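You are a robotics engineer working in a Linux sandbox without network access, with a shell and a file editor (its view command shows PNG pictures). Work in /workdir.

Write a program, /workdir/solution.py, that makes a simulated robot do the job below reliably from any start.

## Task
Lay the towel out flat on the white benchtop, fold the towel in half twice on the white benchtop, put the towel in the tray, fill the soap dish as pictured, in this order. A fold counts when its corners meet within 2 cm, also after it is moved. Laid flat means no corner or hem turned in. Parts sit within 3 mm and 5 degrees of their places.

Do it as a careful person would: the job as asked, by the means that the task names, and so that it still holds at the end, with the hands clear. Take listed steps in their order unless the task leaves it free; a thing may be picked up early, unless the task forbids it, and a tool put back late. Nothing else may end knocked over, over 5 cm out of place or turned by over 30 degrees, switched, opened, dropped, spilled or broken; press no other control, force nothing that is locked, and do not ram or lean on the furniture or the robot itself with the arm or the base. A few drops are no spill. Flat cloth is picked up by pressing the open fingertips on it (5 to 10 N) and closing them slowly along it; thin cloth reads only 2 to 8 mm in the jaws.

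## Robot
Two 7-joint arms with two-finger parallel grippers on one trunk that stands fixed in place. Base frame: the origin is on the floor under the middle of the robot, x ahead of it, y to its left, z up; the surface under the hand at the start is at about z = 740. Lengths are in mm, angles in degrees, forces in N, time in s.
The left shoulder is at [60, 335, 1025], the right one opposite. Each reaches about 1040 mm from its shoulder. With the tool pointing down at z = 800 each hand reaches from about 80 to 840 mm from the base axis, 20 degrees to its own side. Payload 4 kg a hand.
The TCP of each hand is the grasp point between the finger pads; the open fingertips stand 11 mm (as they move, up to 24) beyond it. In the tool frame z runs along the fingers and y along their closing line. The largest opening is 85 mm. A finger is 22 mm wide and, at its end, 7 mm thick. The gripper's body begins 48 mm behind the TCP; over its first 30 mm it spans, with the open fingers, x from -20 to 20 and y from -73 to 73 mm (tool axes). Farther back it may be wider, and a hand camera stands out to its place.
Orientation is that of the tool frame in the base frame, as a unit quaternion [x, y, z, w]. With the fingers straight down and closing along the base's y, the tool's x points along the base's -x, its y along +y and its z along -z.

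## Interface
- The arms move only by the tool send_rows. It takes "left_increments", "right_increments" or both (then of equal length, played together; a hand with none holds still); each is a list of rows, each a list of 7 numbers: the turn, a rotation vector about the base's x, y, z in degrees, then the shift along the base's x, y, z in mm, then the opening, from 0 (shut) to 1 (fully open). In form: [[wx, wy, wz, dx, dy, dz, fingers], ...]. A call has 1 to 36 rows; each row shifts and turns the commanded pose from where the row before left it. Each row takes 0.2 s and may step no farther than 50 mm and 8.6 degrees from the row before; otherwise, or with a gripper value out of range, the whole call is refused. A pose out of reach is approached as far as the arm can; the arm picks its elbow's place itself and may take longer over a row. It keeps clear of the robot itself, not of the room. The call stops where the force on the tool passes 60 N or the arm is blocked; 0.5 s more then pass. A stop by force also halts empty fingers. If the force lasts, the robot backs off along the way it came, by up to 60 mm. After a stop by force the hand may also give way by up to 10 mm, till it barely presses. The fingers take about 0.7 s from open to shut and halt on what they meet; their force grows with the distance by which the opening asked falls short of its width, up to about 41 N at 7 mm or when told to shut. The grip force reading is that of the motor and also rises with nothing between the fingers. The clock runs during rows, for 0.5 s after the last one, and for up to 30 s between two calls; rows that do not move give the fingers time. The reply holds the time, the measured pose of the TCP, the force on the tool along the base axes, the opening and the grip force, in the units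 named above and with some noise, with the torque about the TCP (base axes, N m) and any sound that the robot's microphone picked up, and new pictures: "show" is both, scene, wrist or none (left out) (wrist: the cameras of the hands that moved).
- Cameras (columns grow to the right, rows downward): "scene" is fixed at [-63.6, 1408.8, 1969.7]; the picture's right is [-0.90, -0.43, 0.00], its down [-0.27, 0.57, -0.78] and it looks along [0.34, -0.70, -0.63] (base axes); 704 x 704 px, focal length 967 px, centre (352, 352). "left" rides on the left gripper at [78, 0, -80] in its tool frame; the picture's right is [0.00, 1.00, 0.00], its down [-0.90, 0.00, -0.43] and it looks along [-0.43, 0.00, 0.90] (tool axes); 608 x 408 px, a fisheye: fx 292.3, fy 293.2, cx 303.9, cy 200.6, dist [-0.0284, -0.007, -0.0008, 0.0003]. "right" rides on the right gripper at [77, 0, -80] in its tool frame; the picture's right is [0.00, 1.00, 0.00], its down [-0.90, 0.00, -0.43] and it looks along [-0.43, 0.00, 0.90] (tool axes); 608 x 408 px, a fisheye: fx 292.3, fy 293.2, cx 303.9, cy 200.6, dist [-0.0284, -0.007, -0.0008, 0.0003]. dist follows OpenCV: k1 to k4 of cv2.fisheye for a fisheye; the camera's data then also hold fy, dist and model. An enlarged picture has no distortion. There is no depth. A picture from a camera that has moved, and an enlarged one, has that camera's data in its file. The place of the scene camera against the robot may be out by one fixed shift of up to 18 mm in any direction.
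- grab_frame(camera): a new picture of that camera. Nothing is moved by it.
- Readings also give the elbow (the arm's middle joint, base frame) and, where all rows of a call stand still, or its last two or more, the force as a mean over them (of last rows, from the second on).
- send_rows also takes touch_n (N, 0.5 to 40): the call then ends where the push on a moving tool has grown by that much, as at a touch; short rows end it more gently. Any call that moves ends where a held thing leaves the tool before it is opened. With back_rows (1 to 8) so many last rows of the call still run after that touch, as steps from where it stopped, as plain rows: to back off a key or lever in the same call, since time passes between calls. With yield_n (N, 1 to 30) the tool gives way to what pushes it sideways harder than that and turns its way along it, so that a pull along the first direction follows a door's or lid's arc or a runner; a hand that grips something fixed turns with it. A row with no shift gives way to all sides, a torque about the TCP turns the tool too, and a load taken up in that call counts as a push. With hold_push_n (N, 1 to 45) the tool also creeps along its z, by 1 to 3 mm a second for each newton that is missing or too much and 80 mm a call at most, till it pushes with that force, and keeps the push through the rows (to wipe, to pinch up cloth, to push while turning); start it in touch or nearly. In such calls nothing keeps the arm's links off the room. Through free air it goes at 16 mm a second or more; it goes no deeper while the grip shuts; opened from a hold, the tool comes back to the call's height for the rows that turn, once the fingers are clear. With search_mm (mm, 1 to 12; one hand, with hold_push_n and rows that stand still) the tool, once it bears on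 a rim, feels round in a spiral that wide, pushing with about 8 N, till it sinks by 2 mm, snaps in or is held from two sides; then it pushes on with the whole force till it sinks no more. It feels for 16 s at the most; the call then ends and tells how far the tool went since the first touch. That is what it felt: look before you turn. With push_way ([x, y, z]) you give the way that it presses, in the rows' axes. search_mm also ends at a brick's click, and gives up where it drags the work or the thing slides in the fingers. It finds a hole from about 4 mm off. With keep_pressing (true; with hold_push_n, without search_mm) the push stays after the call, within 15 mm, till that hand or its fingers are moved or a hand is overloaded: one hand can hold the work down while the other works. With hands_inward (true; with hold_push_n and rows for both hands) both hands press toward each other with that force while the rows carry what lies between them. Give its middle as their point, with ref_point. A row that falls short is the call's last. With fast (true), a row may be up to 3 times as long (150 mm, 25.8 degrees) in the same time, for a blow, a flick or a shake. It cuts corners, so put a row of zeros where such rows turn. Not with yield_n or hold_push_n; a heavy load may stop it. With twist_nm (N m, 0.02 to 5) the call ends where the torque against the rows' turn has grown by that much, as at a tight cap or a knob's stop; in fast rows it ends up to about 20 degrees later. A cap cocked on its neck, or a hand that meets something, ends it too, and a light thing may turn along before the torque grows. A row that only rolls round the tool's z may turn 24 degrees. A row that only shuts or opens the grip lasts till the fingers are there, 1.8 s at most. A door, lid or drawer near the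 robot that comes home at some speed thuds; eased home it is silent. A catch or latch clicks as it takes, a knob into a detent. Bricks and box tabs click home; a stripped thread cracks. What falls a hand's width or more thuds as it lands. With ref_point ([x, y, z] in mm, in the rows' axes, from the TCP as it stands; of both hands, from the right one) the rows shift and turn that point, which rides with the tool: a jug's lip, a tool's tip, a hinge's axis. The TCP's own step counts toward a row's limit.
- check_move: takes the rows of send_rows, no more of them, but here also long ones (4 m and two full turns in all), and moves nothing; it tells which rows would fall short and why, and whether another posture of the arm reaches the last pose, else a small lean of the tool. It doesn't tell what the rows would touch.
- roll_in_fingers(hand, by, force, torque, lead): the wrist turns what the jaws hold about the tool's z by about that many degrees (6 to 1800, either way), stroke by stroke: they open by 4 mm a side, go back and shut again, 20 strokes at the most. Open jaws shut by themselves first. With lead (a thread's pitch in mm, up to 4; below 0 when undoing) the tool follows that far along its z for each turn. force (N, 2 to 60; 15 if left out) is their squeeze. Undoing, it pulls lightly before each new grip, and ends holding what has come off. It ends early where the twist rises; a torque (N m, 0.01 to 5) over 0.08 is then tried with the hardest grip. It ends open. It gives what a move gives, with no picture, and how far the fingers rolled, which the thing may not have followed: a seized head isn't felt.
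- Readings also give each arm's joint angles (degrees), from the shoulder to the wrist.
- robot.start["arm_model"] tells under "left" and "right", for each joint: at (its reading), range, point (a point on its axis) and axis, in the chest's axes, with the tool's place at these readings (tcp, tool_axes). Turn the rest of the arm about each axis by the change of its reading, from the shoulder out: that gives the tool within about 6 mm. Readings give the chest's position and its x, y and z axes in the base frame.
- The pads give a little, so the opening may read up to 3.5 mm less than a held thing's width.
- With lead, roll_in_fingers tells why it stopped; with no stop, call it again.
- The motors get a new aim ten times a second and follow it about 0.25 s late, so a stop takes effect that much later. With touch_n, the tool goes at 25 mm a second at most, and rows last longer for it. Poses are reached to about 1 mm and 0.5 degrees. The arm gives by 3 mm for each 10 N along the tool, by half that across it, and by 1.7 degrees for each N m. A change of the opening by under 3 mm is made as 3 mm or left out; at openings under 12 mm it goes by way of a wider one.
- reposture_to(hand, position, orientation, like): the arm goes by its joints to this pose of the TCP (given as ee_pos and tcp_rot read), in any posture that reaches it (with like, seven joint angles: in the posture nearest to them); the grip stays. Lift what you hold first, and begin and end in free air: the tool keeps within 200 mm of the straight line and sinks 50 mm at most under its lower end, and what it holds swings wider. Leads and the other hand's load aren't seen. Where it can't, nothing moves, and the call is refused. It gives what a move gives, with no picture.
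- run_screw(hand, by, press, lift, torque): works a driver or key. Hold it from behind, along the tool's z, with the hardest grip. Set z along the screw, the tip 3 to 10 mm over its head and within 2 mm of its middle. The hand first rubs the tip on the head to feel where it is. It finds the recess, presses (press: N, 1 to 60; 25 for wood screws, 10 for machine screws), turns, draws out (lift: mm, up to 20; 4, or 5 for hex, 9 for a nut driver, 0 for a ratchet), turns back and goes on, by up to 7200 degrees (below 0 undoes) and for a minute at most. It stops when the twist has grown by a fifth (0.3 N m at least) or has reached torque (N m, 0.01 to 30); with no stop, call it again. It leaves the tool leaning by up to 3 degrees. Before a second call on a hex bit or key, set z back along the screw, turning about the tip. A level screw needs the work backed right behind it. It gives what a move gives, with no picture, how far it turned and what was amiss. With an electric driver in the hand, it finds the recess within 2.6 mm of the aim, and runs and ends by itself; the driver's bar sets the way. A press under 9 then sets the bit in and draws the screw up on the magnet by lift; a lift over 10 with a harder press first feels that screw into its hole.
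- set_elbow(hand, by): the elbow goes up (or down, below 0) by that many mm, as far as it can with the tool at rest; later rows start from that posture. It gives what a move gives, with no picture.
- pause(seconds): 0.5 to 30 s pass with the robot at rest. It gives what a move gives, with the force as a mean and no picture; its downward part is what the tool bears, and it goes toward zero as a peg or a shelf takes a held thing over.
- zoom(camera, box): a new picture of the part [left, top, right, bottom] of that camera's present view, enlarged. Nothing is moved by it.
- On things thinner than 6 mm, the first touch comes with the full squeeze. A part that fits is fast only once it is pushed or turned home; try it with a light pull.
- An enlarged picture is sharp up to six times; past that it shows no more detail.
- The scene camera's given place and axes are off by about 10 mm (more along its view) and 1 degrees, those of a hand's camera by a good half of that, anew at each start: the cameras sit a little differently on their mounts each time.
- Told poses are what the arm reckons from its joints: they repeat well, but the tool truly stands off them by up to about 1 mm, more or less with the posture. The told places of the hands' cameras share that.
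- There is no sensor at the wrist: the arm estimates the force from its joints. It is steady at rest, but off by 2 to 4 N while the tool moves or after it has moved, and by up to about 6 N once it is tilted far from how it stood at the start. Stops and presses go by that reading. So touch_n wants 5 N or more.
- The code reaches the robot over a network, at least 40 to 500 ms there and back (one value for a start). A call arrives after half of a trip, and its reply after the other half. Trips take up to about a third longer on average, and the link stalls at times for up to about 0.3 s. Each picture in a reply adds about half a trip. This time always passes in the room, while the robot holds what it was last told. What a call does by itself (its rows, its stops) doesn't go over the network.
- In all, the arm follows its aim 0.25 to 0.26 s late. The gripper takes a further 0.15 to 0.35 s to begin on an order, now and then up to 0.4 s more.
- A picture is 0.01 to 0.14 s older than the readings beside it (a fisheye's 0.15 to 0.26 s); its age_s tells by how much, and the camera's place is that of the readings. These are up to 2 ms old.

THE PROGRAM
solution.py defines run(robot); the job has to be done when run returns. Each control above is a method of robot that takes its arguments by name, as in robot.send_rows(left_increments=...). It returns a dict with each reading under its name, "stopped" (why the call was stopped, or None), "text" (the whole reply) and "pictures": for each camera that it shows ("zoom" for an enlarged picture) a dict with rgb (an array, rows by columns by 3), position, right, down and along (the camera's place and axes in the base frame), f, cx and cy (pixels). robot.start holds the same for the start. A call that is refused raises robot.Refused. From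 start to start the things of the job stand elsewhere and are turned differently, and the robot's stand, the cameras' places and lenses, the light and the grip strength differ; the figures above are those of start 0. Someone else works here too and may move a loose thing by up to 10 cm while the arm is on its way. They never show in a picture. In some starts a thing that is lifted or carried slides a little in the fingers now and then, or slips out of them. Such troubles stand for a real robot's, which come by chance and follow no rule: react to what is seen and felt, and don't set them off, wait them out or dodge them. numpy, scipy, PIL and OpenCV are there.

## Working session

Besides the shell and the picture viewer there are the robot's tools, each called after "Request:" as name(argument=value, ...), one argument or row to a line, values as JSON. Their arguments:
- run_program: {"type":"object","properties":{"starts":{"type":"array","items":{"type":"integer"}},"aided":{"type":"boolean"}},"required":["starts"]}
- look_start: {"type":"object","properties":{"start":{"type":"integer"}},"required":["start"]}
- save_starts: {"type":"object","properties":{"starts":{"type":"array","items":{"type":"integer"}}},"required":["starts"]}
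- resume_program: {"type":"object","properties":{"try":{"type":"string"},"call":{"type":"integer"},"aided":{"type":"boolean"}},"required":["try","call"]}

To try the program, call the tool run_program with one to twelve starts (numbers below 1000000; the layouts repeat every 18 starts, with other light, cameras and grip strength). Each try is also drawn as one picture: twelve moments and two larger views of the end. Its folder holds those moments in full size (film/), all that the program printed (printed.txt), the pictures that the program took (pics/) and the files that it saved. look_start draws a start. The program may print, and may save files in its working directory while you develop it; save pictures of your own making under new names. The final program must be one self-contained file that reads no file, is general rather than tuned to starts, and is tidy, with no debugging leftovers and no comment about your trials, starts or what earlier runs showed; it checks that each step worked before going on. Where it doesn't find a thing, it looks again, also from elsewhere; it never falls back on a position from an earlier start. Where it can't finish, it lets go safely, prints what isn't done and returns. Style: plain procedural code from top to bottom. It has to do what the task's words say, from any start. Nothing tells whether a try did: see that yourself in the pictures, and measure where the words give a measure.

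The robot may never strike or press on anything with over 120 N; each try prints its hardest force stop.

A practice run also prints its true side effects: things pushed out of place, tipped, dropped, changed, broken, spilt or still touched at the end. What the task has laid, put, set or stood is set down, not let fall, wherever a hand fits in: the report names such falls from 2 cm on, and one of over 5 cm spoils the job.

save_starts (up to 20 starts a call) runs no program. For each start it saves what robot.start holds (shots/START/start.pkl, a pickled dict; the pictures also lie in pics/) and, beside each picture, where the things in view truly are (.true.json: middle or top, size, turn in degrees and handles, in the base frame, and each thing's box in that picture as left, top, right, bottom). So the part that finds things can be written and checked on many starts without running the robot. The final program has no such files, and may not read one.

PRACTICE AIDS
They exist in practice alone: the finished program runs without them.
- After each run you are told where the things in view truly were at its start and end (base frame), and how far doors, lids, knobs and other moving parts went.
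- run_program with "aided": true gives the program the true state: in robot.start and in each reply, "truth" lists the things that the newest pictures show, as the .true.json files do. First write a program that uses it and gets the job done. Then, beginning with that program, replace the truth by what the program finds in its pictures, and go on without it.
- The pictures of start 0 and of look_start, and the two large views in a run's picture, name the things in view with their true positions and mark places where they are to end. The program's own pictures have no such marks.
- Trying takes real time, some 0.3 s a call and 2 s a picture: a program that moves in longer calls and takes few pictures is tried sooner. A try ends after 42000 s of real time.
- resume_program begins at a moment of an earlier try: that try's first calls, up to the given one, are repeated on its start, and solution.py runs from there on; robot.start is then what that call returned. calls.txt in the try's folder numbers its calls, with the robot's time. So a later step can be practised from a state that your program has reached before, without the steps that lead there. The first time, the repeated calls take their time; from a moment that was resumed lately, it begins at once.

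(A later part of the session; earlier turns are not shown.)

Request:
run_program(
  starts=[18,21,22,26,33,35,25,28,30,31,32,34],
  aided=true,
)

```text
start 18: the program ran to its end; ended at 613 s after 291 calls; force stops 0; side effects: none; picture: runs/049_start18/film.png
truly, at the start (base frame, mm): towel middle [573.0, 41.0, 762.0], its own corners [[672.0, 36.0, 743.0], [551.0, -56.0, 743.0], [566.0, -57.0, 761.0], [598.0, 165.0, 743.0]], 28% lying open; white benchtop top [750.0, 60.0, 740.0], turned -90.0 degrees; wash tray top [683.0, 357.0, 746.0], turned -68.0 degrees; soap dish middle [700.0, -226.0, 765.0], turned -168.0 degrees; drain grid middle [556.0, -166.0, 746.0], turned -150.0 degrees; loofah pad middle [593.0, -311.0, 745.0], turned -32.0 degrees; round soap middle [602.0, -409.0, 748.0], turned -165.0 degrees; dish lid middle [429.0, -406.0, 754.0], turned 177.0 degrees; turmeric carton middle [500.0, -615.0, 749.0], turned -82.0 degrees; peel carton middle [600.0, -610.0, 749.0], turned -100.0 degrees; rosewater carton middle [690.0, -615.0, 749.0], turned -86.0 degrees
truly, at the end (base frame, mm): towel middle [681.0, 360.0, 759.0], its own corners [[745.0, 453.0, 775.0], [748.0, 462.0, 749.0], [752.0, 454.0, 755.0], [756.0, 446.0, 761.0]], 26% lying open; white benchtop top [750.0, 60.0, 740.0], turned -90.0 degrees; wash tray top [683.0, 357.0, 746.0], turned -68.0 degrees; soap dish middle [701.0, -225.0, 765.0], turned -168.0 degrees; drain grid middle [700.0, -226.0, 751.0], turned -148.0 degrees; loofah pad middle [699.0, -222.0, 762.0], turned -33.0 degrees; round soap middle [702.0, -226.0, 775.0], turned -160.0 degrees; dish lid middle [702.0, -225.0, 799.0], turned 178.0 degrees; turmeric carton middle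 [500.0, -615.0, 749.0], turned -82.0 degrees; gift box left front ear middle [490.0, -745.0, 741.0], turned to -0.0 degrees (shut 90.0, open 0.0); peel carton middle [600.0, -610.0, 749.0], turned -100.0 degrees
truly, parts that move: gift box left front ear turns from 90 (shut) to 0 (open) degrees: -0 at the start, -0 to -0 on the way, -0 at the end; gift box left side turns from 90 (shut) to 0 (open) degrees: -0 at the start, -0 to -0 on the way, -0 at the end; gift box left back ear turns from 90 (shut) to 0 (open) degrees: 0 at the start, 0 to 0 on the way, 0 at the end; gift box front wall turns from 90 (shut) to 0 (open) degrees: -0 at the start, -0 to -0 on the way, -0 at the end; gift box wall top turns from 90 (shut) to 0 (open) degrees: -0 at the start, -0 to -0 on the way, -0 at the end; gift box left lid wing turns from 90 (shut) to 0 (open) degrees: 0 at the start, 0 to 0 on the way, 0 at the end; gift box lid turns from 90 (shut) to 0 (open) degrees: 0 at the start, 0 to 0 on the way, 0 at the end; gift box inner wall turns from 90 (shut) to 0 (open) degrees: 0 at the start, 0 to 0 on the way, 0 at the end

start 21: the program ran to its end; ended at 594 s after 316 calls; force stops 0; side effects: none; picture: runs/049_start21/film.png
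truly, at the start (base frame, mm): towel middle [570.0, 2.0, 762.0], its own corners [[670.0, 7.0, 743.0], [555.0, -94.0, 743.0], [570.0, -96.0, 765.0], [581.0, 116.0, 776.0]], 27% lying open; white benchtop top [750.0, -40.0, 740.0], turned -90.0 degrees; wash tray top [676.0, 229.0, 746.0], turned -82.0 degrees; soap dish middle [560.0, -292.0, 765.0], turned -167.0 degrees; drain grid middle [466.0, -234.0, 746.0], turned 11.0 degrees; loofah pad middle [623.0, -460.0, 745.0], turned -80.0 degrees; round soap middle [726.0, -305.0, 748.0], turned 103.0 degrees; dish lid middle [454.0, -419.0, 754.0], turned -148.0 degrees
truly, at the end (base frame, mm): towel middle [675.0, 230.0, 758.0], its own corners [[751.0, 309.0, 771.0], [766.0, 311.0, 749.0], [764.0, 306.0, 755.0], [766.0, 308.0, 760.0]], 26% lying open; white benchtop top [750.0, -40.0, 740.0], turned -90.0 degrees; wash tray top [676.0, 229.0, 746.0], turned -82.0 degrees; soap dish middle [561.0, -292.0, 765.0], turned -167.0 degrees; drain grid middle [560.0, -291.0, 751.0], turned 10.0 degrees; loofah pad middle [561.0, -291.0, 762.0], turned -79.0 degrees; round soap middle [561.0, -291.0, 775.0], turned 101.0 degrees; dish lid middle [561.0, -292.0, 799.0], turned -148.0 degrees; turmeric carton middle [500.0, -715.0, 749.0], turned -82.0 degrees
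truly, parts that move: gift box left front ear turns from 90 (shut) to 0 (open) degrees: -0 at the start, -0 to -0 on the way, -0 at the end; gift box left side turns from 90 (shut) to 0 (open) degrees: -0 at the start, -0 to -0 on the way, -0 at the end; gift box left back ear turns from 90 (shut) to 0 (open) degrees: 0 at the start, 0 to 0 on the way, 0 at the end; gift box left lid wing turns from 90 (shut) to 0 (open) degrees: 0 at the start, 0 to 0 on the way, 0 at the end; gift box wall top turns from 90 (shut) to 0 (open) degrees: -0 at the start, -0 to -0 on the way, -0 at the end

start 22: the program ran to its end; ended at 763 s after 390 calls; force stops 0; side effects: none; picture: runs/049_start22/film.png
truly, at the start (base frame, mm): towel middle [469.0, 37.0, 762.0], its own corners [[564.0, 60.0, 743.0], [471.0, -60.0, 743.0], [497.0, -56.0, 761.0], [462.0, 155.0, 743.0]], 27% lying open; white benchtop top [650.0, 10.0, 740.0], turned -90.0 degrees; wash tray top [570.0, 315.0, 746.0], turned -97.0 degrees; soap dish middle [462.0, -431.0, 765.0], turned -179.0 degrees; drain grid middle [423.0, -299.0, 746.0], turned -110.0 degrees; loofah pad middle [412.0, -194.0, 745.0], turned -118.0 degrees; round soap middle [337.0, -400.0, 748.0], turned -180.0 degrees; dish lid middle [516.0, -206.0, 754.0], turned -80.0 degrees; soap leaflet middle [764.0, -229.0, 873.0], turned -107.0 degrees; peel carton middle [500.0, -660.0, 749.0], turned -100.0 degrees; tray middle [570.0, 315.0, 754.0], turned -97.0 degrees; rosewater carton middle [590.0, -665.0, 749.0], turned -86.0 degrees; turmeric carton middle [400.0, -665.0, 749.0], turned -82.0 degrees
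truly, at the end (base frame, mm): towel middle [575.0, 323.0, 758.0], its own corners [[675.0, 368.0, 773.0], [686.0, 371.0, 749.0], [687.0, 368.0, 755.0], [684.0, 364.0, 761.0]], 27% lying open; white benchtop top [650.0, 10.0, 740.0], turned -90.0 degrees; wash tray top [570.0, 315.0, 746.0], turned -97.0 degrees; soap dish middle [463.0, -431.0, 765.0], turned -178.0 degrees; drain grid middle [463.0, -431.0, 751.0], turned -106.0 degrees; loofah pad middle [464.0, -434.0, 762.0], turned -118.0 degrees; round soap middle [463.0, -432.0, 775.0], turned 180.0 degrees; dish lid middle [463.0, -431.0, 799.0], turned -79.0 degrees; turmeric carton middle [400.0, -665.0, 749.0], turned -82.0 degrees; peel carton middle [500.0, -660.0, 749.0], turned -100.0 degrees; gift box left front ear middle [390.0, -795.0, 741.0], turned to -0.0 degrees (shut 90.0, open 0.0); rosewater carton middle [590.0, -665.0, 749.0], turned -86.0 degrees; gift box left side middle [490.0, -794.0, 741.0], turned to -0.0 degrees (shut 90.0, open 0.0)
truly, parts that move: gift box left front ear turns from 90 (shut) to 0 (open) degrees: -0 at the start, -0 to -0 on the way, -0 at the end; gift box left side turns from 90 (shut) to 0 (open) degrees: -0 at the start, -0 to -0 on the way, -0 at the end; gift box left back ear turns from 90 (shut) to 0 (open) degrees: 0 at the start, 0 to 0 on the way, 0 at the end; gift box left lid wing turns from 90 (shut) to 0 (open) degrees: 0 at the start, 0 to 0 on the way, 0 at the end; gift box inner wall turns from 90 (shut) to 0 (open) degrees: 0 at the start, 0 to 0 on the way, 0 at the end; gift box front wall turns from 90 (shut) to 0 (open) degrees: -0 at the start, -0 to -0 on the way, -0 at the end; gift box wall top turns from 90 (shut) to 0 (open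) degrees: -0 at the start, -0 to -0 on the way, -0 at the end

start 26: the program ran to its end; ended at 1152 s after 549 calls; force stops 0; side effects: none; picture: runs/049_start26/film.png
truly, at the start (base frame, mm): towel middle [627.0, 94.0, 761.0], its own corners [[710.0, 154.0, 743.0], [662.0, 17.0, 743.0], [656.0, -52.0, 781.0], [583.0, 203.0, 743.0]], 32% lying open; white benchtop top [750.0, 60.0, 740.0], turned -90.0 degrees; wash tray top [628.0, 330.0, 746.0], turned -97.0 degrees; soap dish middle [550.0, -206.0, 765.0], turned -164.0 degrees; drain grid middle [468.0, -414.0, 746.0], turned 75.0 degrees; loofah pad middle [721.0, -208.0, 745.0], turned 13.0 degrees; round soap middle [518.0, -315.0, 748.0], turned 60.0 degrees; dish lid middle [656.0, -348.0, 754.0], turned -44.0 degrees; tray middle [628.0, 330.0, 754.0], turned -97.0 degrees; turmeric carton middle [500.0, -615.0, 749.0], turned -82.0 degrees
truly, at the end (base frame, mm): towel middle [629.0, 337.0, 758.0], its own corners [[739.0, 382.0, 754.0], [742.0, 378.0, 759.0], [727.0, 388.0, 768.0], [734.0, 390.0, 751.0]], 26% lying open; white benchtop top [750.0, 60.0, 740.0], turned -90.0 degrees; wash tray top [628.0, 330.0, 746.0], turned -97.0 degrees; soap dish middle [552.0, -206.0, 765.0], turned -166.0 degrees; drain grid middle [552.0, -206.0, 751.0], turned 72.0 degrees; loofah pad middle [552.0, -206.0, 762.0], turned 10.0 degrees; round soap middle [551.0, -206.0, 775.0], turned 58.0 degrees; dish lid middle [552.0, -207.0, 799.0], turned -44.0 degrees; turmeric carton middle [500.0, -615.0, 749.0], turned -82.0 degrees; gift box left front ear middle [490.0, -745.0, 741.0], turned to -0.0 degrees (shut 90.0, open 0.0); peel carton middle [600.0, -610.0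, 749.0], turned -100.0 degrees
truly, parts that move: gift box left front ear turns from 90 (shut) to 0 (open) degrees: -0 at the start, -0 to -0 on the way, -0 at the end; gift box left side turns from 90 (shut) to 0 (open) degrees: -0 at the start, -0 to -0 on the way, -0 at the end; gift box left back ear turns from 90 (shut) to 0 (open) degrees: 0 at the start, 0 to 0 on the way, 0 at the end; gift box left lid wing turns from 90 (shut) to 0 (open) degrees: 0 at the start, 0 to 0 on the way, 0 at the end; gift box front wall turns from 90 (shut) to 0 (open) degrees: -0 at the start, -0 to -0 on the way, -0 at the end; gift box wall top turns from 90 (shut) to 0 (open) degrees: -0 at the start, -0 to -0 on the way, -0 at the end

start 33: the program ran to its end; ended at 502 s after 285 calls; force stops 0; side effects: none; picture: runs/049_start33/film.png
truly, at the start (base frame, mm): towel middle [554.0, 134.0, 761.0], its own corners [[653.0, 124.0, 743.0], [526.0, 45.0, 743.0], [516.0, 17.0, 783.0], [592.0, 250.0, 744.0]], 29% lying open; white benchtop top [700.0, 110.0, 740.0], turned -90.0 degrees; wash tray top [516.0, 447.0, 746.0], turned -73.0 degrees; soap dish middle [429.0, -36.0, 765.0], turned -179.0 degrees; drain grid middle [559.0, -90.0, 746.0], turned -152.0 degrees; loofah pad middle [473.0, -346.0, 745.0], turned 175.0 degrees; round soap middle [388.0, -227.0, 748.0], turned 175.0 degrees; dish lid middle [573.0, -288.0, 754.0], turned 75.0 degrees; tray middle [516.0, 447.0, 754.0], turned -73.0 degrees; peel carton middle [550.0, -560.0, 749.0], turned -100.0 degrees; soap leaflet middle [887.0, -129.0, 873.0], turned -74.0 degrees; turmeric carton middle [450.0, -565.0, 749.0], turned -82.0 degrees
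truly, at the end (base frame, mm): towel middle [515.0, 456.0, 758.0], its own corners [[586.0, 543.0, 773.0], [593.0, 551.0, 749.0], [598.0, 533.0, 755.0], [600.0, 541.0, 759.0]], 27% lying open; white benchtop top [700.0, 110.0, 740.0], turned -90.0 degrees; wash tray top [518.0, 451.0, 746.0], turned -73.0 degrees; soap dish middle [432.0, -36.0, 765.0], turned -179.0 degrees; drain grid middle [433.0, -36.0, 751.0], turned -151.0 degrees; loofah pad middle [434.0, -34.0, 762.0], turned 171.0 degrees; round soap middle [433.0, -37.0, 775.0], turned 173.0 degrees; dish lid middle [433.0, -36.0, 799.0], turned 75.0 degrees; turmeric carton middle [450.0, -565.0, 749.0], turned -82.0 degrees; gift box left front ear middle [440.0, -695.0, 741.0], turned to -0.0 degrees (shut 90.0, open 0.0); peel carton middle [550.0, -560.0, 749.0], turned -100.0 degrees; tray middle [518.0, 451.0, 754.0], turned -73.0 degrees; gift box inner wall middle [387.0, -800.0, 741.0], turned to 0.0 degrees (shut 90.0, open 0.0); gift box wall top middle [414.0, -800.0, 741.0], turned to -0.0 degrees (shut 90.0, open 0.0); gift box left side middle [540.0, -694.0, 741.0], turned to -0.0 degrees (shut 90.0, open 0.0); gift box front wall middle [442.0, -800.0, 741.0], turned to -0.0 degrees (shut 90.0, open 0.0)
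truly, parts that move: gift box left front ear turns from 90 (shut) to 0 (open) degrees: -0 at the start, -0 to -0 on the way, -0 at the end; gift box left side turns from 90 (shut) to 0 (open) degrees: -0 at the start, -0 to -0 on the way, -0 at the end; gift box left back ear turns from 90 (shut) to 0 (open) degrees: 0 at the start, 0 to 0 on the way, 0 at the end; gift box left lid wing turns from 90 (shut) to 0 (open) degrees: 0 at the start, 0 to 0 on the way, 0 at the end; gift box inner wall turns from 90 (shut) to 0 (open) degrees: 0 at the start, 0 to 0 on the way, 0 at the end; gift box wall top turns from 90 (shut) to 0 (open) degrees: -0 at the start, -0 to -0 on the way, -0 at the end; gift box front wall turns from 90 (shut) to 0 (open) degrees: -0 at the start, -0 to -0 on the way, -0 at the end

start 35: the program ran to its end; ended at 705 s after 415 calls; force stops 0; side effects: none; picture: runs/049_start35/film.png
truly, at the start (base frame, mm): towel middle [511.0, -21.0, 762.0], its own corners [[604.0, -3.0, 743.0], [508.0, -119.0, 743.0], [527.0, -109.0, 768.0], [504.0, 101.0, 743.0]], 27% lying open; white benchtop top [700.0, -40.0, 740.0], turned -90.0 degrees; wash tray top [556.0, 227.0, 746.0], turned -98.0 degrees; soap dish middle [552.0, -419.0, 765.0], turned 120.0 degrees; drain grid middle [394.0, -473.0, 746.0], turned 96.0 degrees; loofah pad middle [511.0, -222.0, 745.0], turned 170.0 degrees; round soap middle [435.0, -361.0, 748.0], turned 43.0 degrees; dish lid middle [703.0, -454.0, 754.0], turned 166.0 degrees; peel carton middle [550.0, -710.0, 749.0], turned -100.0 degrees; turmeric carton middle [450.0, -715.0, 749.0], turned -82.0 degrees; tray middle [556.0, 227.0, 754.0], turned -98.0 degrees; rosewater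 carton middle [640.0, -715.0, 749.0], turned -86.0 degrees
truly, at the end (base frame, mm): towel middle [555.0, 236.0, 758.0], its own corners [[654.0, 283.0, 774.0], [660.0, 289.0, 749.0], [667.0, 284.0, 754.0], [664.0, 278.0, 760.0]], 27% lying open; white benchtop top [700.0, -40.0, 740.0], turned -90.0 degrees; wash tray top [556.0, 227.0, 746.0], turned -98.0 degrees; soap dish middle [551.0, -404.0, 765.0], turned 121.0 degrees; drain grid middle [552.0, -404.0, 751.0], turned 97.0 degrees; loofah pad middle [554.0, -520.0, 745.0], turned 169.0 degrees; round soap middle [481.0, -464.0, 748.0], turned 47.0 degrees; dish lid middle [703.0, -454.0, 754.0], turned 166.0 degrees; turmeric carton middle [450.0, -715.0, 749.0], turned -82.0 degrees; peel carton middle [550.0, -710.0, 749.0], turned -100.0 degrees
truly, parts that move: gift box left front ear turns from 90 (shut) to 0 (open) degrees: -0 at the start, -0 to -0 on the way, -0 at the end; gift box left side turns from 90 (shut) to 0 (open) degrees: -0 at the start, -0 to -0 on the way, -0 at the end; gift box left back ear turns from 90 (shut) to 0 (open) degrees: 0 at the start, 0 to 0 on the way, 0 at the end; gift box left lid wing turns from 90 (shut) to 0 (open) degrees: 0 at the start, 0 to 0 on the way, 0 at the end; gift box front wall turns from 90 (shut) to 0 (open) degrees: -0 at the start, -0 to -0 on the way, -0 at the end; gift box wall top turns from 90 (shut) to 0 (open) degrees: -0 at the start, -0 to -0 on the way, -0 at the end; gift box inner wall turns from 90 (shut) to 0 (open) degrees: 0 at the start, 0 to 0 on the way, 0 at the end
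Stopped: the loofah could not be put in. Not in place: loofah, soap, lid.

start 25: the program ran to its end; ended at 740 s after 401 calls; force stops 0; side effects: none; picture: runs/049_start25/film.png
truly, at the start (base frame, mm): towel middle [538.0, 117.0, 762.0], its own corners [[626.0, 158.0, 743.0], [564.0, 17.0, 743.0], [577.0, 29.0, 763.0], [507.0, 236.0, 743.0]], 28% lying open; white benchtop top [750.0, 60.0, 740.0], turned -90.0 degrees; wash tray top [700.0, 394.0, 746.0], turned -80.0 degrees; soap dish middle [433.0, -331.0, 765.0], turned -60.0 degrees; drain grid middle [525.0, -172.0, 746.0], turned 33.0 degrees; loofah pad middle [432.0, -90.0, 745.0], turned -179.0 degrees; round soap middle [586.0, -292.0, 748.0], turned -96.0 degrees; dish lid middle [808.0, -345.0, 754.0], turned 30.0 degrees
truly, at the end (base frame, mm): towel middle [705.0, 397.0, 758.0], its own corners [[780.0, 474.0, 775.0], [784.0, 479.0, 749.0], [792.0, 479.0, 754.0], [795.0, 475.0, 759.0]], 26% lying open; white benchtop top [750.0, 60.0, 740.0], turned -90.0 degrees; wash tray top [700.0, 394.0, 746.0], turned -80.0 degrees; soap dish middle [436.0, -330.0, 765.0], turned -63.0 degrees; drain grid middle [436.0, -330.0, 751.0], turned 33.0 degrees; loofah pad middle [437.0, -330.0, 762.0], turned -169.0 degrees; round soap middle [435.0, -331.0, 775.0], turned -100.0 degrees; dish lid middle [436.0, -330.0, 799.0], turned 30.0 degrees; turmeric carton middle [500.0, -615.0, 749.0], turned -82.0 degrees; gift box left front ear middle [490.0, -745.0, 741.0], turned to -0.0 degrees (shut 90.0, open 0.0); peel carton middle [600.0, -610.0, 749.0], turned -100.0 degrees
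truly, parts that move: gift box left front ear turns from 90 (shut) to 0 (open) degrees: -0 at the start, -0 to -0 on the way, -0 at the end; gift box left side turns from 90 (shut) to 0 (open) degrees: -0 at the start, -0 to -0 on the way, -0 at the end; gift box left back ear turns from 90 (shut) to 0 (open) degrees: 0 at the start, 0 to 0 on the way, 0 at the end; gift box front wall turns from 90 (shut) to 0 (open) degrees: -0 at the start, -0 to -0 on the way, -0 at the end; gift box left lid wing turns from 90 (shut) to 0 (open) degrees: 0 at the start, 0 to 0 on the way, 0 at the end; gift box back wall turns from 90 (shut) to 0 (open) degrees: -0 at the start, -0 to -0 on the way, -0 at the end; gift box inner wall turns from 90 (shut) to 0 (open) degrees: 0 at the start, 0 to 0 on the way, 0 at the end; gift box lid turns from 90 (shut) to 0 (open) degrees: 0 at the start, 0 to 0 on the way, 0 at the end

start 28: the program ran to its end; ended at 785 s after 450 calls; force stops 0; side effects: none; picture: runs/049_start28/film.png
truly, at the start (base frame, mm): towel middle [585.0, 63.0, 761.0], its own corners [[670.0, 107.0, 743.0], [614.0, -34.0, 743.0], [626.0, -21.0, 761.0], [547.0, 180.0, 743.0]], 28% lying open; white benchtop top [700.0, 60.0, 740.0], turned -90.0 degrees; wash tray top [538.0, 322.0, 746.0], turned -91.0 degrees; soap dish middle [629.0, -161.0, 765.0], turned -116.0 degrees; drain grid middle [469.0, -232.0, 746.0], turned 113.0 degrees; loofah pad middle [572.0, -299.0, 745.0], turned 134.0 degrees; round soap middle [486.0, -338.0, 748.0], turned -64.0 degrees; dish lid middle [412.0, -87.0, 754.0], turned -180.0 degrees; tray middle [538.0, 322.0, 754.0], turned -91.0 degrees
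truly, at the end (base frame, mm): 
truly, parts that move: gift box left front ear turns from 90 (shut) to 0 (open) degrees: -0 at the start, -0 to -0 on the way, -0 at the end; gift box left side turns from 90 (shut) to 0 (open) degrees: -0 at the start, -0 to -0 on the way, -0 at the end; gift box left back ear turns from 90 (shut) to 0 (open) degrees: 0 at the start, 0 to 0 on the way, 0 at the end; gift box left lid wing turns from 90 (shut) to 0 (open) degrees: 0 at the start, 0 to 0 on the way, 0 at the end; gift box front wall turns from 90 (shut) to 0 (open) degrees: -0 at the start, -0 to -0 on the way, -0 at the end; gift box inner wall turns from 90 (shut) to 0 (open) degrees: 0 at the start, 0 to 0 on the way, 0 at the end; gift box wall top turns from 90 (shut) to 0 (open) degrees: -0 at the start, -0 to -0 on the way, -0 at the end
Stopped: the loofah could not be put in. Not in place: loofah, soap, lid.

start 30: the program ran to its end; ended at 1017 s after 508 calls; force stops 0; side effects: none; picture: runs/049_start30/film.png
truly, at the start (base frame, mm): towel middle [452.0, -37.0, 761.0], its own corners [[543.0, 3.0, 743.0], [472.0, -133.0, 743.0], [492.0, -115.0, 763.0], [430.0, 74.0, 743.0]], 27% lying open; white benchtop top [700.0, -40.0, 740.0], turned -90.0 degrees; wash tray top [616.0, 239.0, 746.0], turned -107.0 degrees; soap dish middle [565.0, -353.0, 765.0], turned -92.0 degrees; drain grid middle [417.0, -298.0, 746.0], turned 141.0 degrees; loofah pad middle [659.0, -331.0, 745.0], turned 152.0 degrees; round soap middle [528.0, -477.0, 748.0], turned -158.0 degrees; dish lid middle [723.0, -461.0, 754.0], turned 82.0 degrees; tray middle [616.0, 239.0, 754.0], turned -107.0 degrees; peel carton middle [550.0,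 -710.0, 749.0], turned -100.0 degrees; turmeric carton middle [450.0, -715.0, 749.0], turned -82.0 degrees
truly, at the end (base frame, mm): towel middle [618.0, 246.0, 758.0], its own corners [[730.0, 284.0, 749.0], [720.0, 276.0, 774.0], [733.0, 261.0, 760.0], [737.0, 280.0, 758.0]], 27% lying open; white benchtop top [700.0, -40.0, 740.0], turned -90.0 degrees; wash tray top [616.0, 239.0, 746.0], turned -107.0 degrees; soap dish middle [563.0, -354.0, 765.0], turned -92.0 degrees; drain grid middle [564.0, -355.0, 751.0], turned 141.0 degrees; loofah pad middle [564.0, -355.0, 762.0], turned 148.0 degrees; round soap middle [563.0, -354.0, 775.0], turned -157.0 degrees; dish lid middle [563.0, -353.0, 799.0], turned 82.0 degrees; turmeric carton middle [450.0, -715.0, 749.0], turned -82.0 degrees; peel carton middle [550.0, -710.0, 749.0], turned -100.0 degrees
truly, parts that move: gift box left front ear turns from 90 (shut) to 0 (open) degrees: -0 at the start, -0 to -0 on the way, -0 at the end; gift box left side turns from 90 (shut) to 0 (open) degrees: -0 at the start, -0 to -0 on the way, -0 at the end; gift box left back ear turns from 90 (shut) to 0 (open) degrees: 0 at the start, 0 to 0 on the way, 0 at the end; gift box front wall turns from 90 (shut) to 0 (open) degrees: -0 at the start, -0 to -0 on the way, -0 at the end; gift box left lid wing turns from 90 (shut) to 0 (open) degrees: 0 at the start, 0 to 0 on the way, 0 at the end; gift box back wall turns from 90 (shut) to 0 (open) degrees: -0 at the start, -0 to -0 on the way, -0 at the end; gift box inner wall turns from 90 (shut) to 0 (open) degrees: 0 at the start, 0 to 0 on the way, 0 at the end

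start 31: the program ran to its end; ended at 962 s after 463 calls; force stops 0; side effects: none; picture: runs/049_start31/film.png
truly, at the start (base frame, mm): towel middle [513.0, -47.0, 761.0], its own corners [[615.0, -44.0, 743.0], [506.0, -147.0, 743.0], [466.0, -180.0, 783.0], [536.0, 63.0, 744.0]], 30% lying open; white benchtop top [700.0, -40.0, 740.0], turned -90.0 degrees; wash tray top [541.0, 256.0, 746.0], turned -120.0 degrees; soap dish middle [438.0, -444.0, 765.0], turned -171.0 degrees; drain grid middle [431.0, -280.0, 746.0], turned 147.0 degrees; loofah pad middle [658.0, -409.0, 745.0], turned -170.0 degrees; round soap middle [576.0, -505.0, 748.0], turned -55.0 degrees; dish lid middle [569.0, -374.0, 754.0], turned -171.0 degrees; tray middle [541.0, 256.0, 754.0], turned -120.0 degrees; turmeric carton middle [450.0, -715.0, 749.0], turned -82.0 degrees; peel carton middle [550.0, -710.0, 749.0], turned -100.0 degrees
truly, at the end (base frame, mm): towel middle [544.0, 262.0, 758.0], its own corners [[654.0, 274.0, 770.0], [660.0, 274.0, 749.0], [664.0, 264.0, 754.0], [662.0, 261.0, 760.0]], 26% lying open; white benchtop top [700.0, -40.0, 740.0], turned -90.0 degrees; wash tray top [541.0, 256.0, 746.0], turned -120.0 degrees; soap dish middle [440.0, -413.0, 765.0], turned -171.0 degrees; drain grid middle [439.0, -414.0, 751.0], turned 150.0 degrees; loofah pad middle [436.0, -528.0, 745.0], turned -169.0 degrees; round soap middle [576.0, -505.0, 748.0], turned -55.0 degrees; dish lid middle [516.0, -473.0, 754.0], turned -171.0 degrees; turmeric carton middle [450.0, -715.0, 749.0], turned -82.0 degrees; peel carton middle [550.0, -710.0, 749.0], turned -100.0 degrees
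truly, parts that move: gift box left front ear turns from 90 (shut) to 0 (open) degrees: -0 at the start, -0 to -0 on the way, -0 at the end; gift box left side turns from 90 (shut) to 0 (open) degrees: -0 at the start, -0 to -0 on the way, -0 at the end; gift box left back ear turns from 90 (shut) to 0 (open) degrees: 0 at the start, 0 to 0 on the way, 0 at the end; gift box front wall turns from 90 (shut) to 0 (open) degrees: -0 at the start, -0 to -0 on the way, -0 at the end; gift box left lid wing turns from 90 (shut) to 0 (open) degrees: 0 at the start, 0 to 0 on the way, 0 at the end; gift box wall top turns from 90 (shut) to 0 (open) degrees: -0 at the start, -0 to -0 on the way, -0 at the end; gift box inner wall turns from 90 (shut) to 0 (open) degrees: 0 at the start, 0 to 0 on the way, 0 at the end
Stopped: the loofah could not be put in. Not in place: loofah, soap, lid.

start 32: the program ran to its end; ended at 549 s after 303 calls; force stops 0; side effects: none; picture: runs/049_start32/film.png
truly, at the start (base frame, mm): towel middle [500.0, -15.0, 762.0], its own corners [[598.0, 1.0, 743.0], [500.0, -114.0, 743.0], [484.0, -141.0, 785.0], [499.0, 111.0, 743.0]], 30% lying open; white benchtop top [650.0, -90.0, 740.0], turned -90.0 degrees; wash tray top [566.0, 275.0, 746.0], turned -86.0 degrees; soap dish middle [521.0, -298.0, 765.0], turned 177.0 degrees; drain grid middle [405.0, -337.0, 746.0], turned -99.0 degrees; loofah pad middle [637.0, -530.0, 745.0], turned 81.0 degrees; round soap middle [374.0, -544.0, 748.0], turned 109.0 degrees; dish lid middle [542.0, -459.0, 754.0], turned 166.0 degrees; tray middle [566.0, 275.0, 754.0], turned -86.0 degrees
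truly, at the end (base frame, mm): towel middle [561.0, 281.0, 758.0], its own corners [[650.0, 346.0, 774.0], [657.0, 354.0, 749.0], [655.0, 348.0, 755.0], [662.0, 342.0, 759.0]], 26% lying open; white benchtop top [650.0, -90.0, 740.0], turned -90.0 degrees; wash tray top [566.0, 275.0, 746.0], turned -86.0 degrees; soap dish middle [520.0, -297.0, 765.0], turned 177.0 degrees; drain grid middle [520.0, -296.0, 751.0], turned -97.0 degrees; loofah pad middle [520.0, -297.0, 762.0], turned 78.0 degrees; round soap middle [519.0, -300.0, 775.0], turned 108.0 degrees; dish lid middle [521.0, -296.0, 799.0], turned 166.0 degrees; turmeric carton middle [400.0, -765.0, 749.0], turned -82.0 degrees; cooler shelf middle [545.0, 705.0, 756.0], turned -90.0 degrees; peel carton middle [500.0, -760.0, 749.0], turned -100.0 degrees; shelf rest middle [545.0, 705.0, 746.0], turned -90.0 degrees; funnel middle [500.0, 785.0, 755.0], turned -90.0 degrees
truly, parts that move: gift box left front ear turns from 90 (shut) to 0 (open) degrees: -0 at the start, -0 to -0 on the way, -0 at the end; gift box left side turns from 90 (shut) to 0 (open) degrees: -0 at the start, -0 to -0 on the way, -0 at the end; gift box front wall turns from 90 (shut) to 0 (open) degrees: -0 at the start, -0 to -0 on the way, -0 at the end; gift box left back ear turns from 90 (shut) to 0 (open) degrees: 0 at the start, 0 to 0 on the way, 0 at the end; gift box left lid wing turns from 90 (shut) to 0 (open) degrees: 0 at the start, 0 to 0 on the way, 0 at the end

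start 34: the program ran to its end; ended at 517 s after 287 calls; force stops 0; side effects: none; picture: runs/049_start34/film.png
truly, at the start (base frame, mm): towel middle [355.0, 68.0, 762.0], its own corners [[437.0, 123.0, 743.0], [402.0, -24.0, 743.0], [411.0, -4.0, 760.0], [305.0, 181.0, 743.0]], 28% lying open; white benchtop top [600.0, 60.0, 740.0], turned -90.0 degrees; wash tray top [441.0, 365.0, 746.0], turned -66.0 degrees; soap dish middle [412.0, -161.0, 765.0], turned 91.0 degrees; drain grid middle [294.0, -119.0, 746.0], turned -5.0 degrees; loofah pad middle [546.0, -254.0, 745.0], turned -119.0 degrees; round soap middle [285.0, -390.0, 748.0], turned 116.0 degrees; dish lid middle [418.0, -336.0, 754.0], turned 129.0 degrees; soap leaflet middle [762.0, -140.0, 873.0], turned -75.0 degrees; tray middle [441.0, 365.0, 754.0], turned -66.0 degrees
truly, at the end (base frame, mm): towel middle [445.0, 371.0, 759.0], its own corners [[512.0, 467.0, 770.0], [502.0, 479.0, 751.0], [517.0, 463.0, 754.0], [515.0, 458.0, 760.0]], 27% lying open; white benchtop top [600.0, 60.0, 740.0], turned -90.0 degrees; wash tray top [441.0, 365.0, 746.0], turned -66.0 degrees; soap dish middle [412.0, -160.0, 765.0], turned 91.0 degrees; drain grid middle [412.0, -159.0, 751.0], turned -6.0 degrees; loofah pad middle [413.0, -159.0, 762.0], turned -123.0 degrees; round soap middle [413.0, -159.0, 775.0], turned 117.0 degrees; dish lid middle [413.0, -160.0, 799.0], turned 129.0 degrees; turmeric carton middle [350.0, -615.0, 749.0], turned -82.0 degrees; peel carton middle [450.0, -610.0, 749.0], turned -100.0 degrees; gift box left front ear middle [340.0, -745.0, 741.0], turned to -0.0 degrees (shut 90.0, open 0.0); gift box left side middle [440.0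, -744.0, 741.0], turned to -0.0 degrees (shut 90.0, open 0.0); rosewater carton middle [540.0, -615.0, 749.0], turned -86.0 degrees; tray middle [441.0, 365.0, 754.0], turned -66.0 degrees; gift box left back ear middle [538.0, -745.0, 741.0], turned to 0.0 degrees (shut 90.0, open 0.0); gift box front wall middle [342.0, -850.0, 741.0], turned to -0.0 degrees (shut 90.0, open 0.0)
truly, parts that move: gift box left front ear turns from 90 (shut) to 0 (open) degrees: -0 at the start, -0 to -0 on the way, -0 at the end; gift box left side turns from 90 (shut) to 0 (open) degrees: -0 at the start, -0 to -0 on the way, -0 at the end; gift box inner wall turns from 90 (shut) to 0 (open) degrees: 0 at the start, 0 to 0 on the way, 0 at the end; gift box wall top turns from 90 (shut) to 0 (open) degrees: -0 at the start, -0 to -0 on the way, -0 at the end; gift box left back ear turns from 90 (shut) to 0 (open) degrees: 0 at the start, 0 to 0 on the way, 0 at the end; gift box front wall turns from 90 (shut) to 0 (open) degrees: -0 at the start, -0 to -0 on the way, -0 at the end; gift box left lid wing turns from 90 (shut) to 0 (open) degrees: 0 at the start, 0 to 0 on the way, 0 at the end
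```

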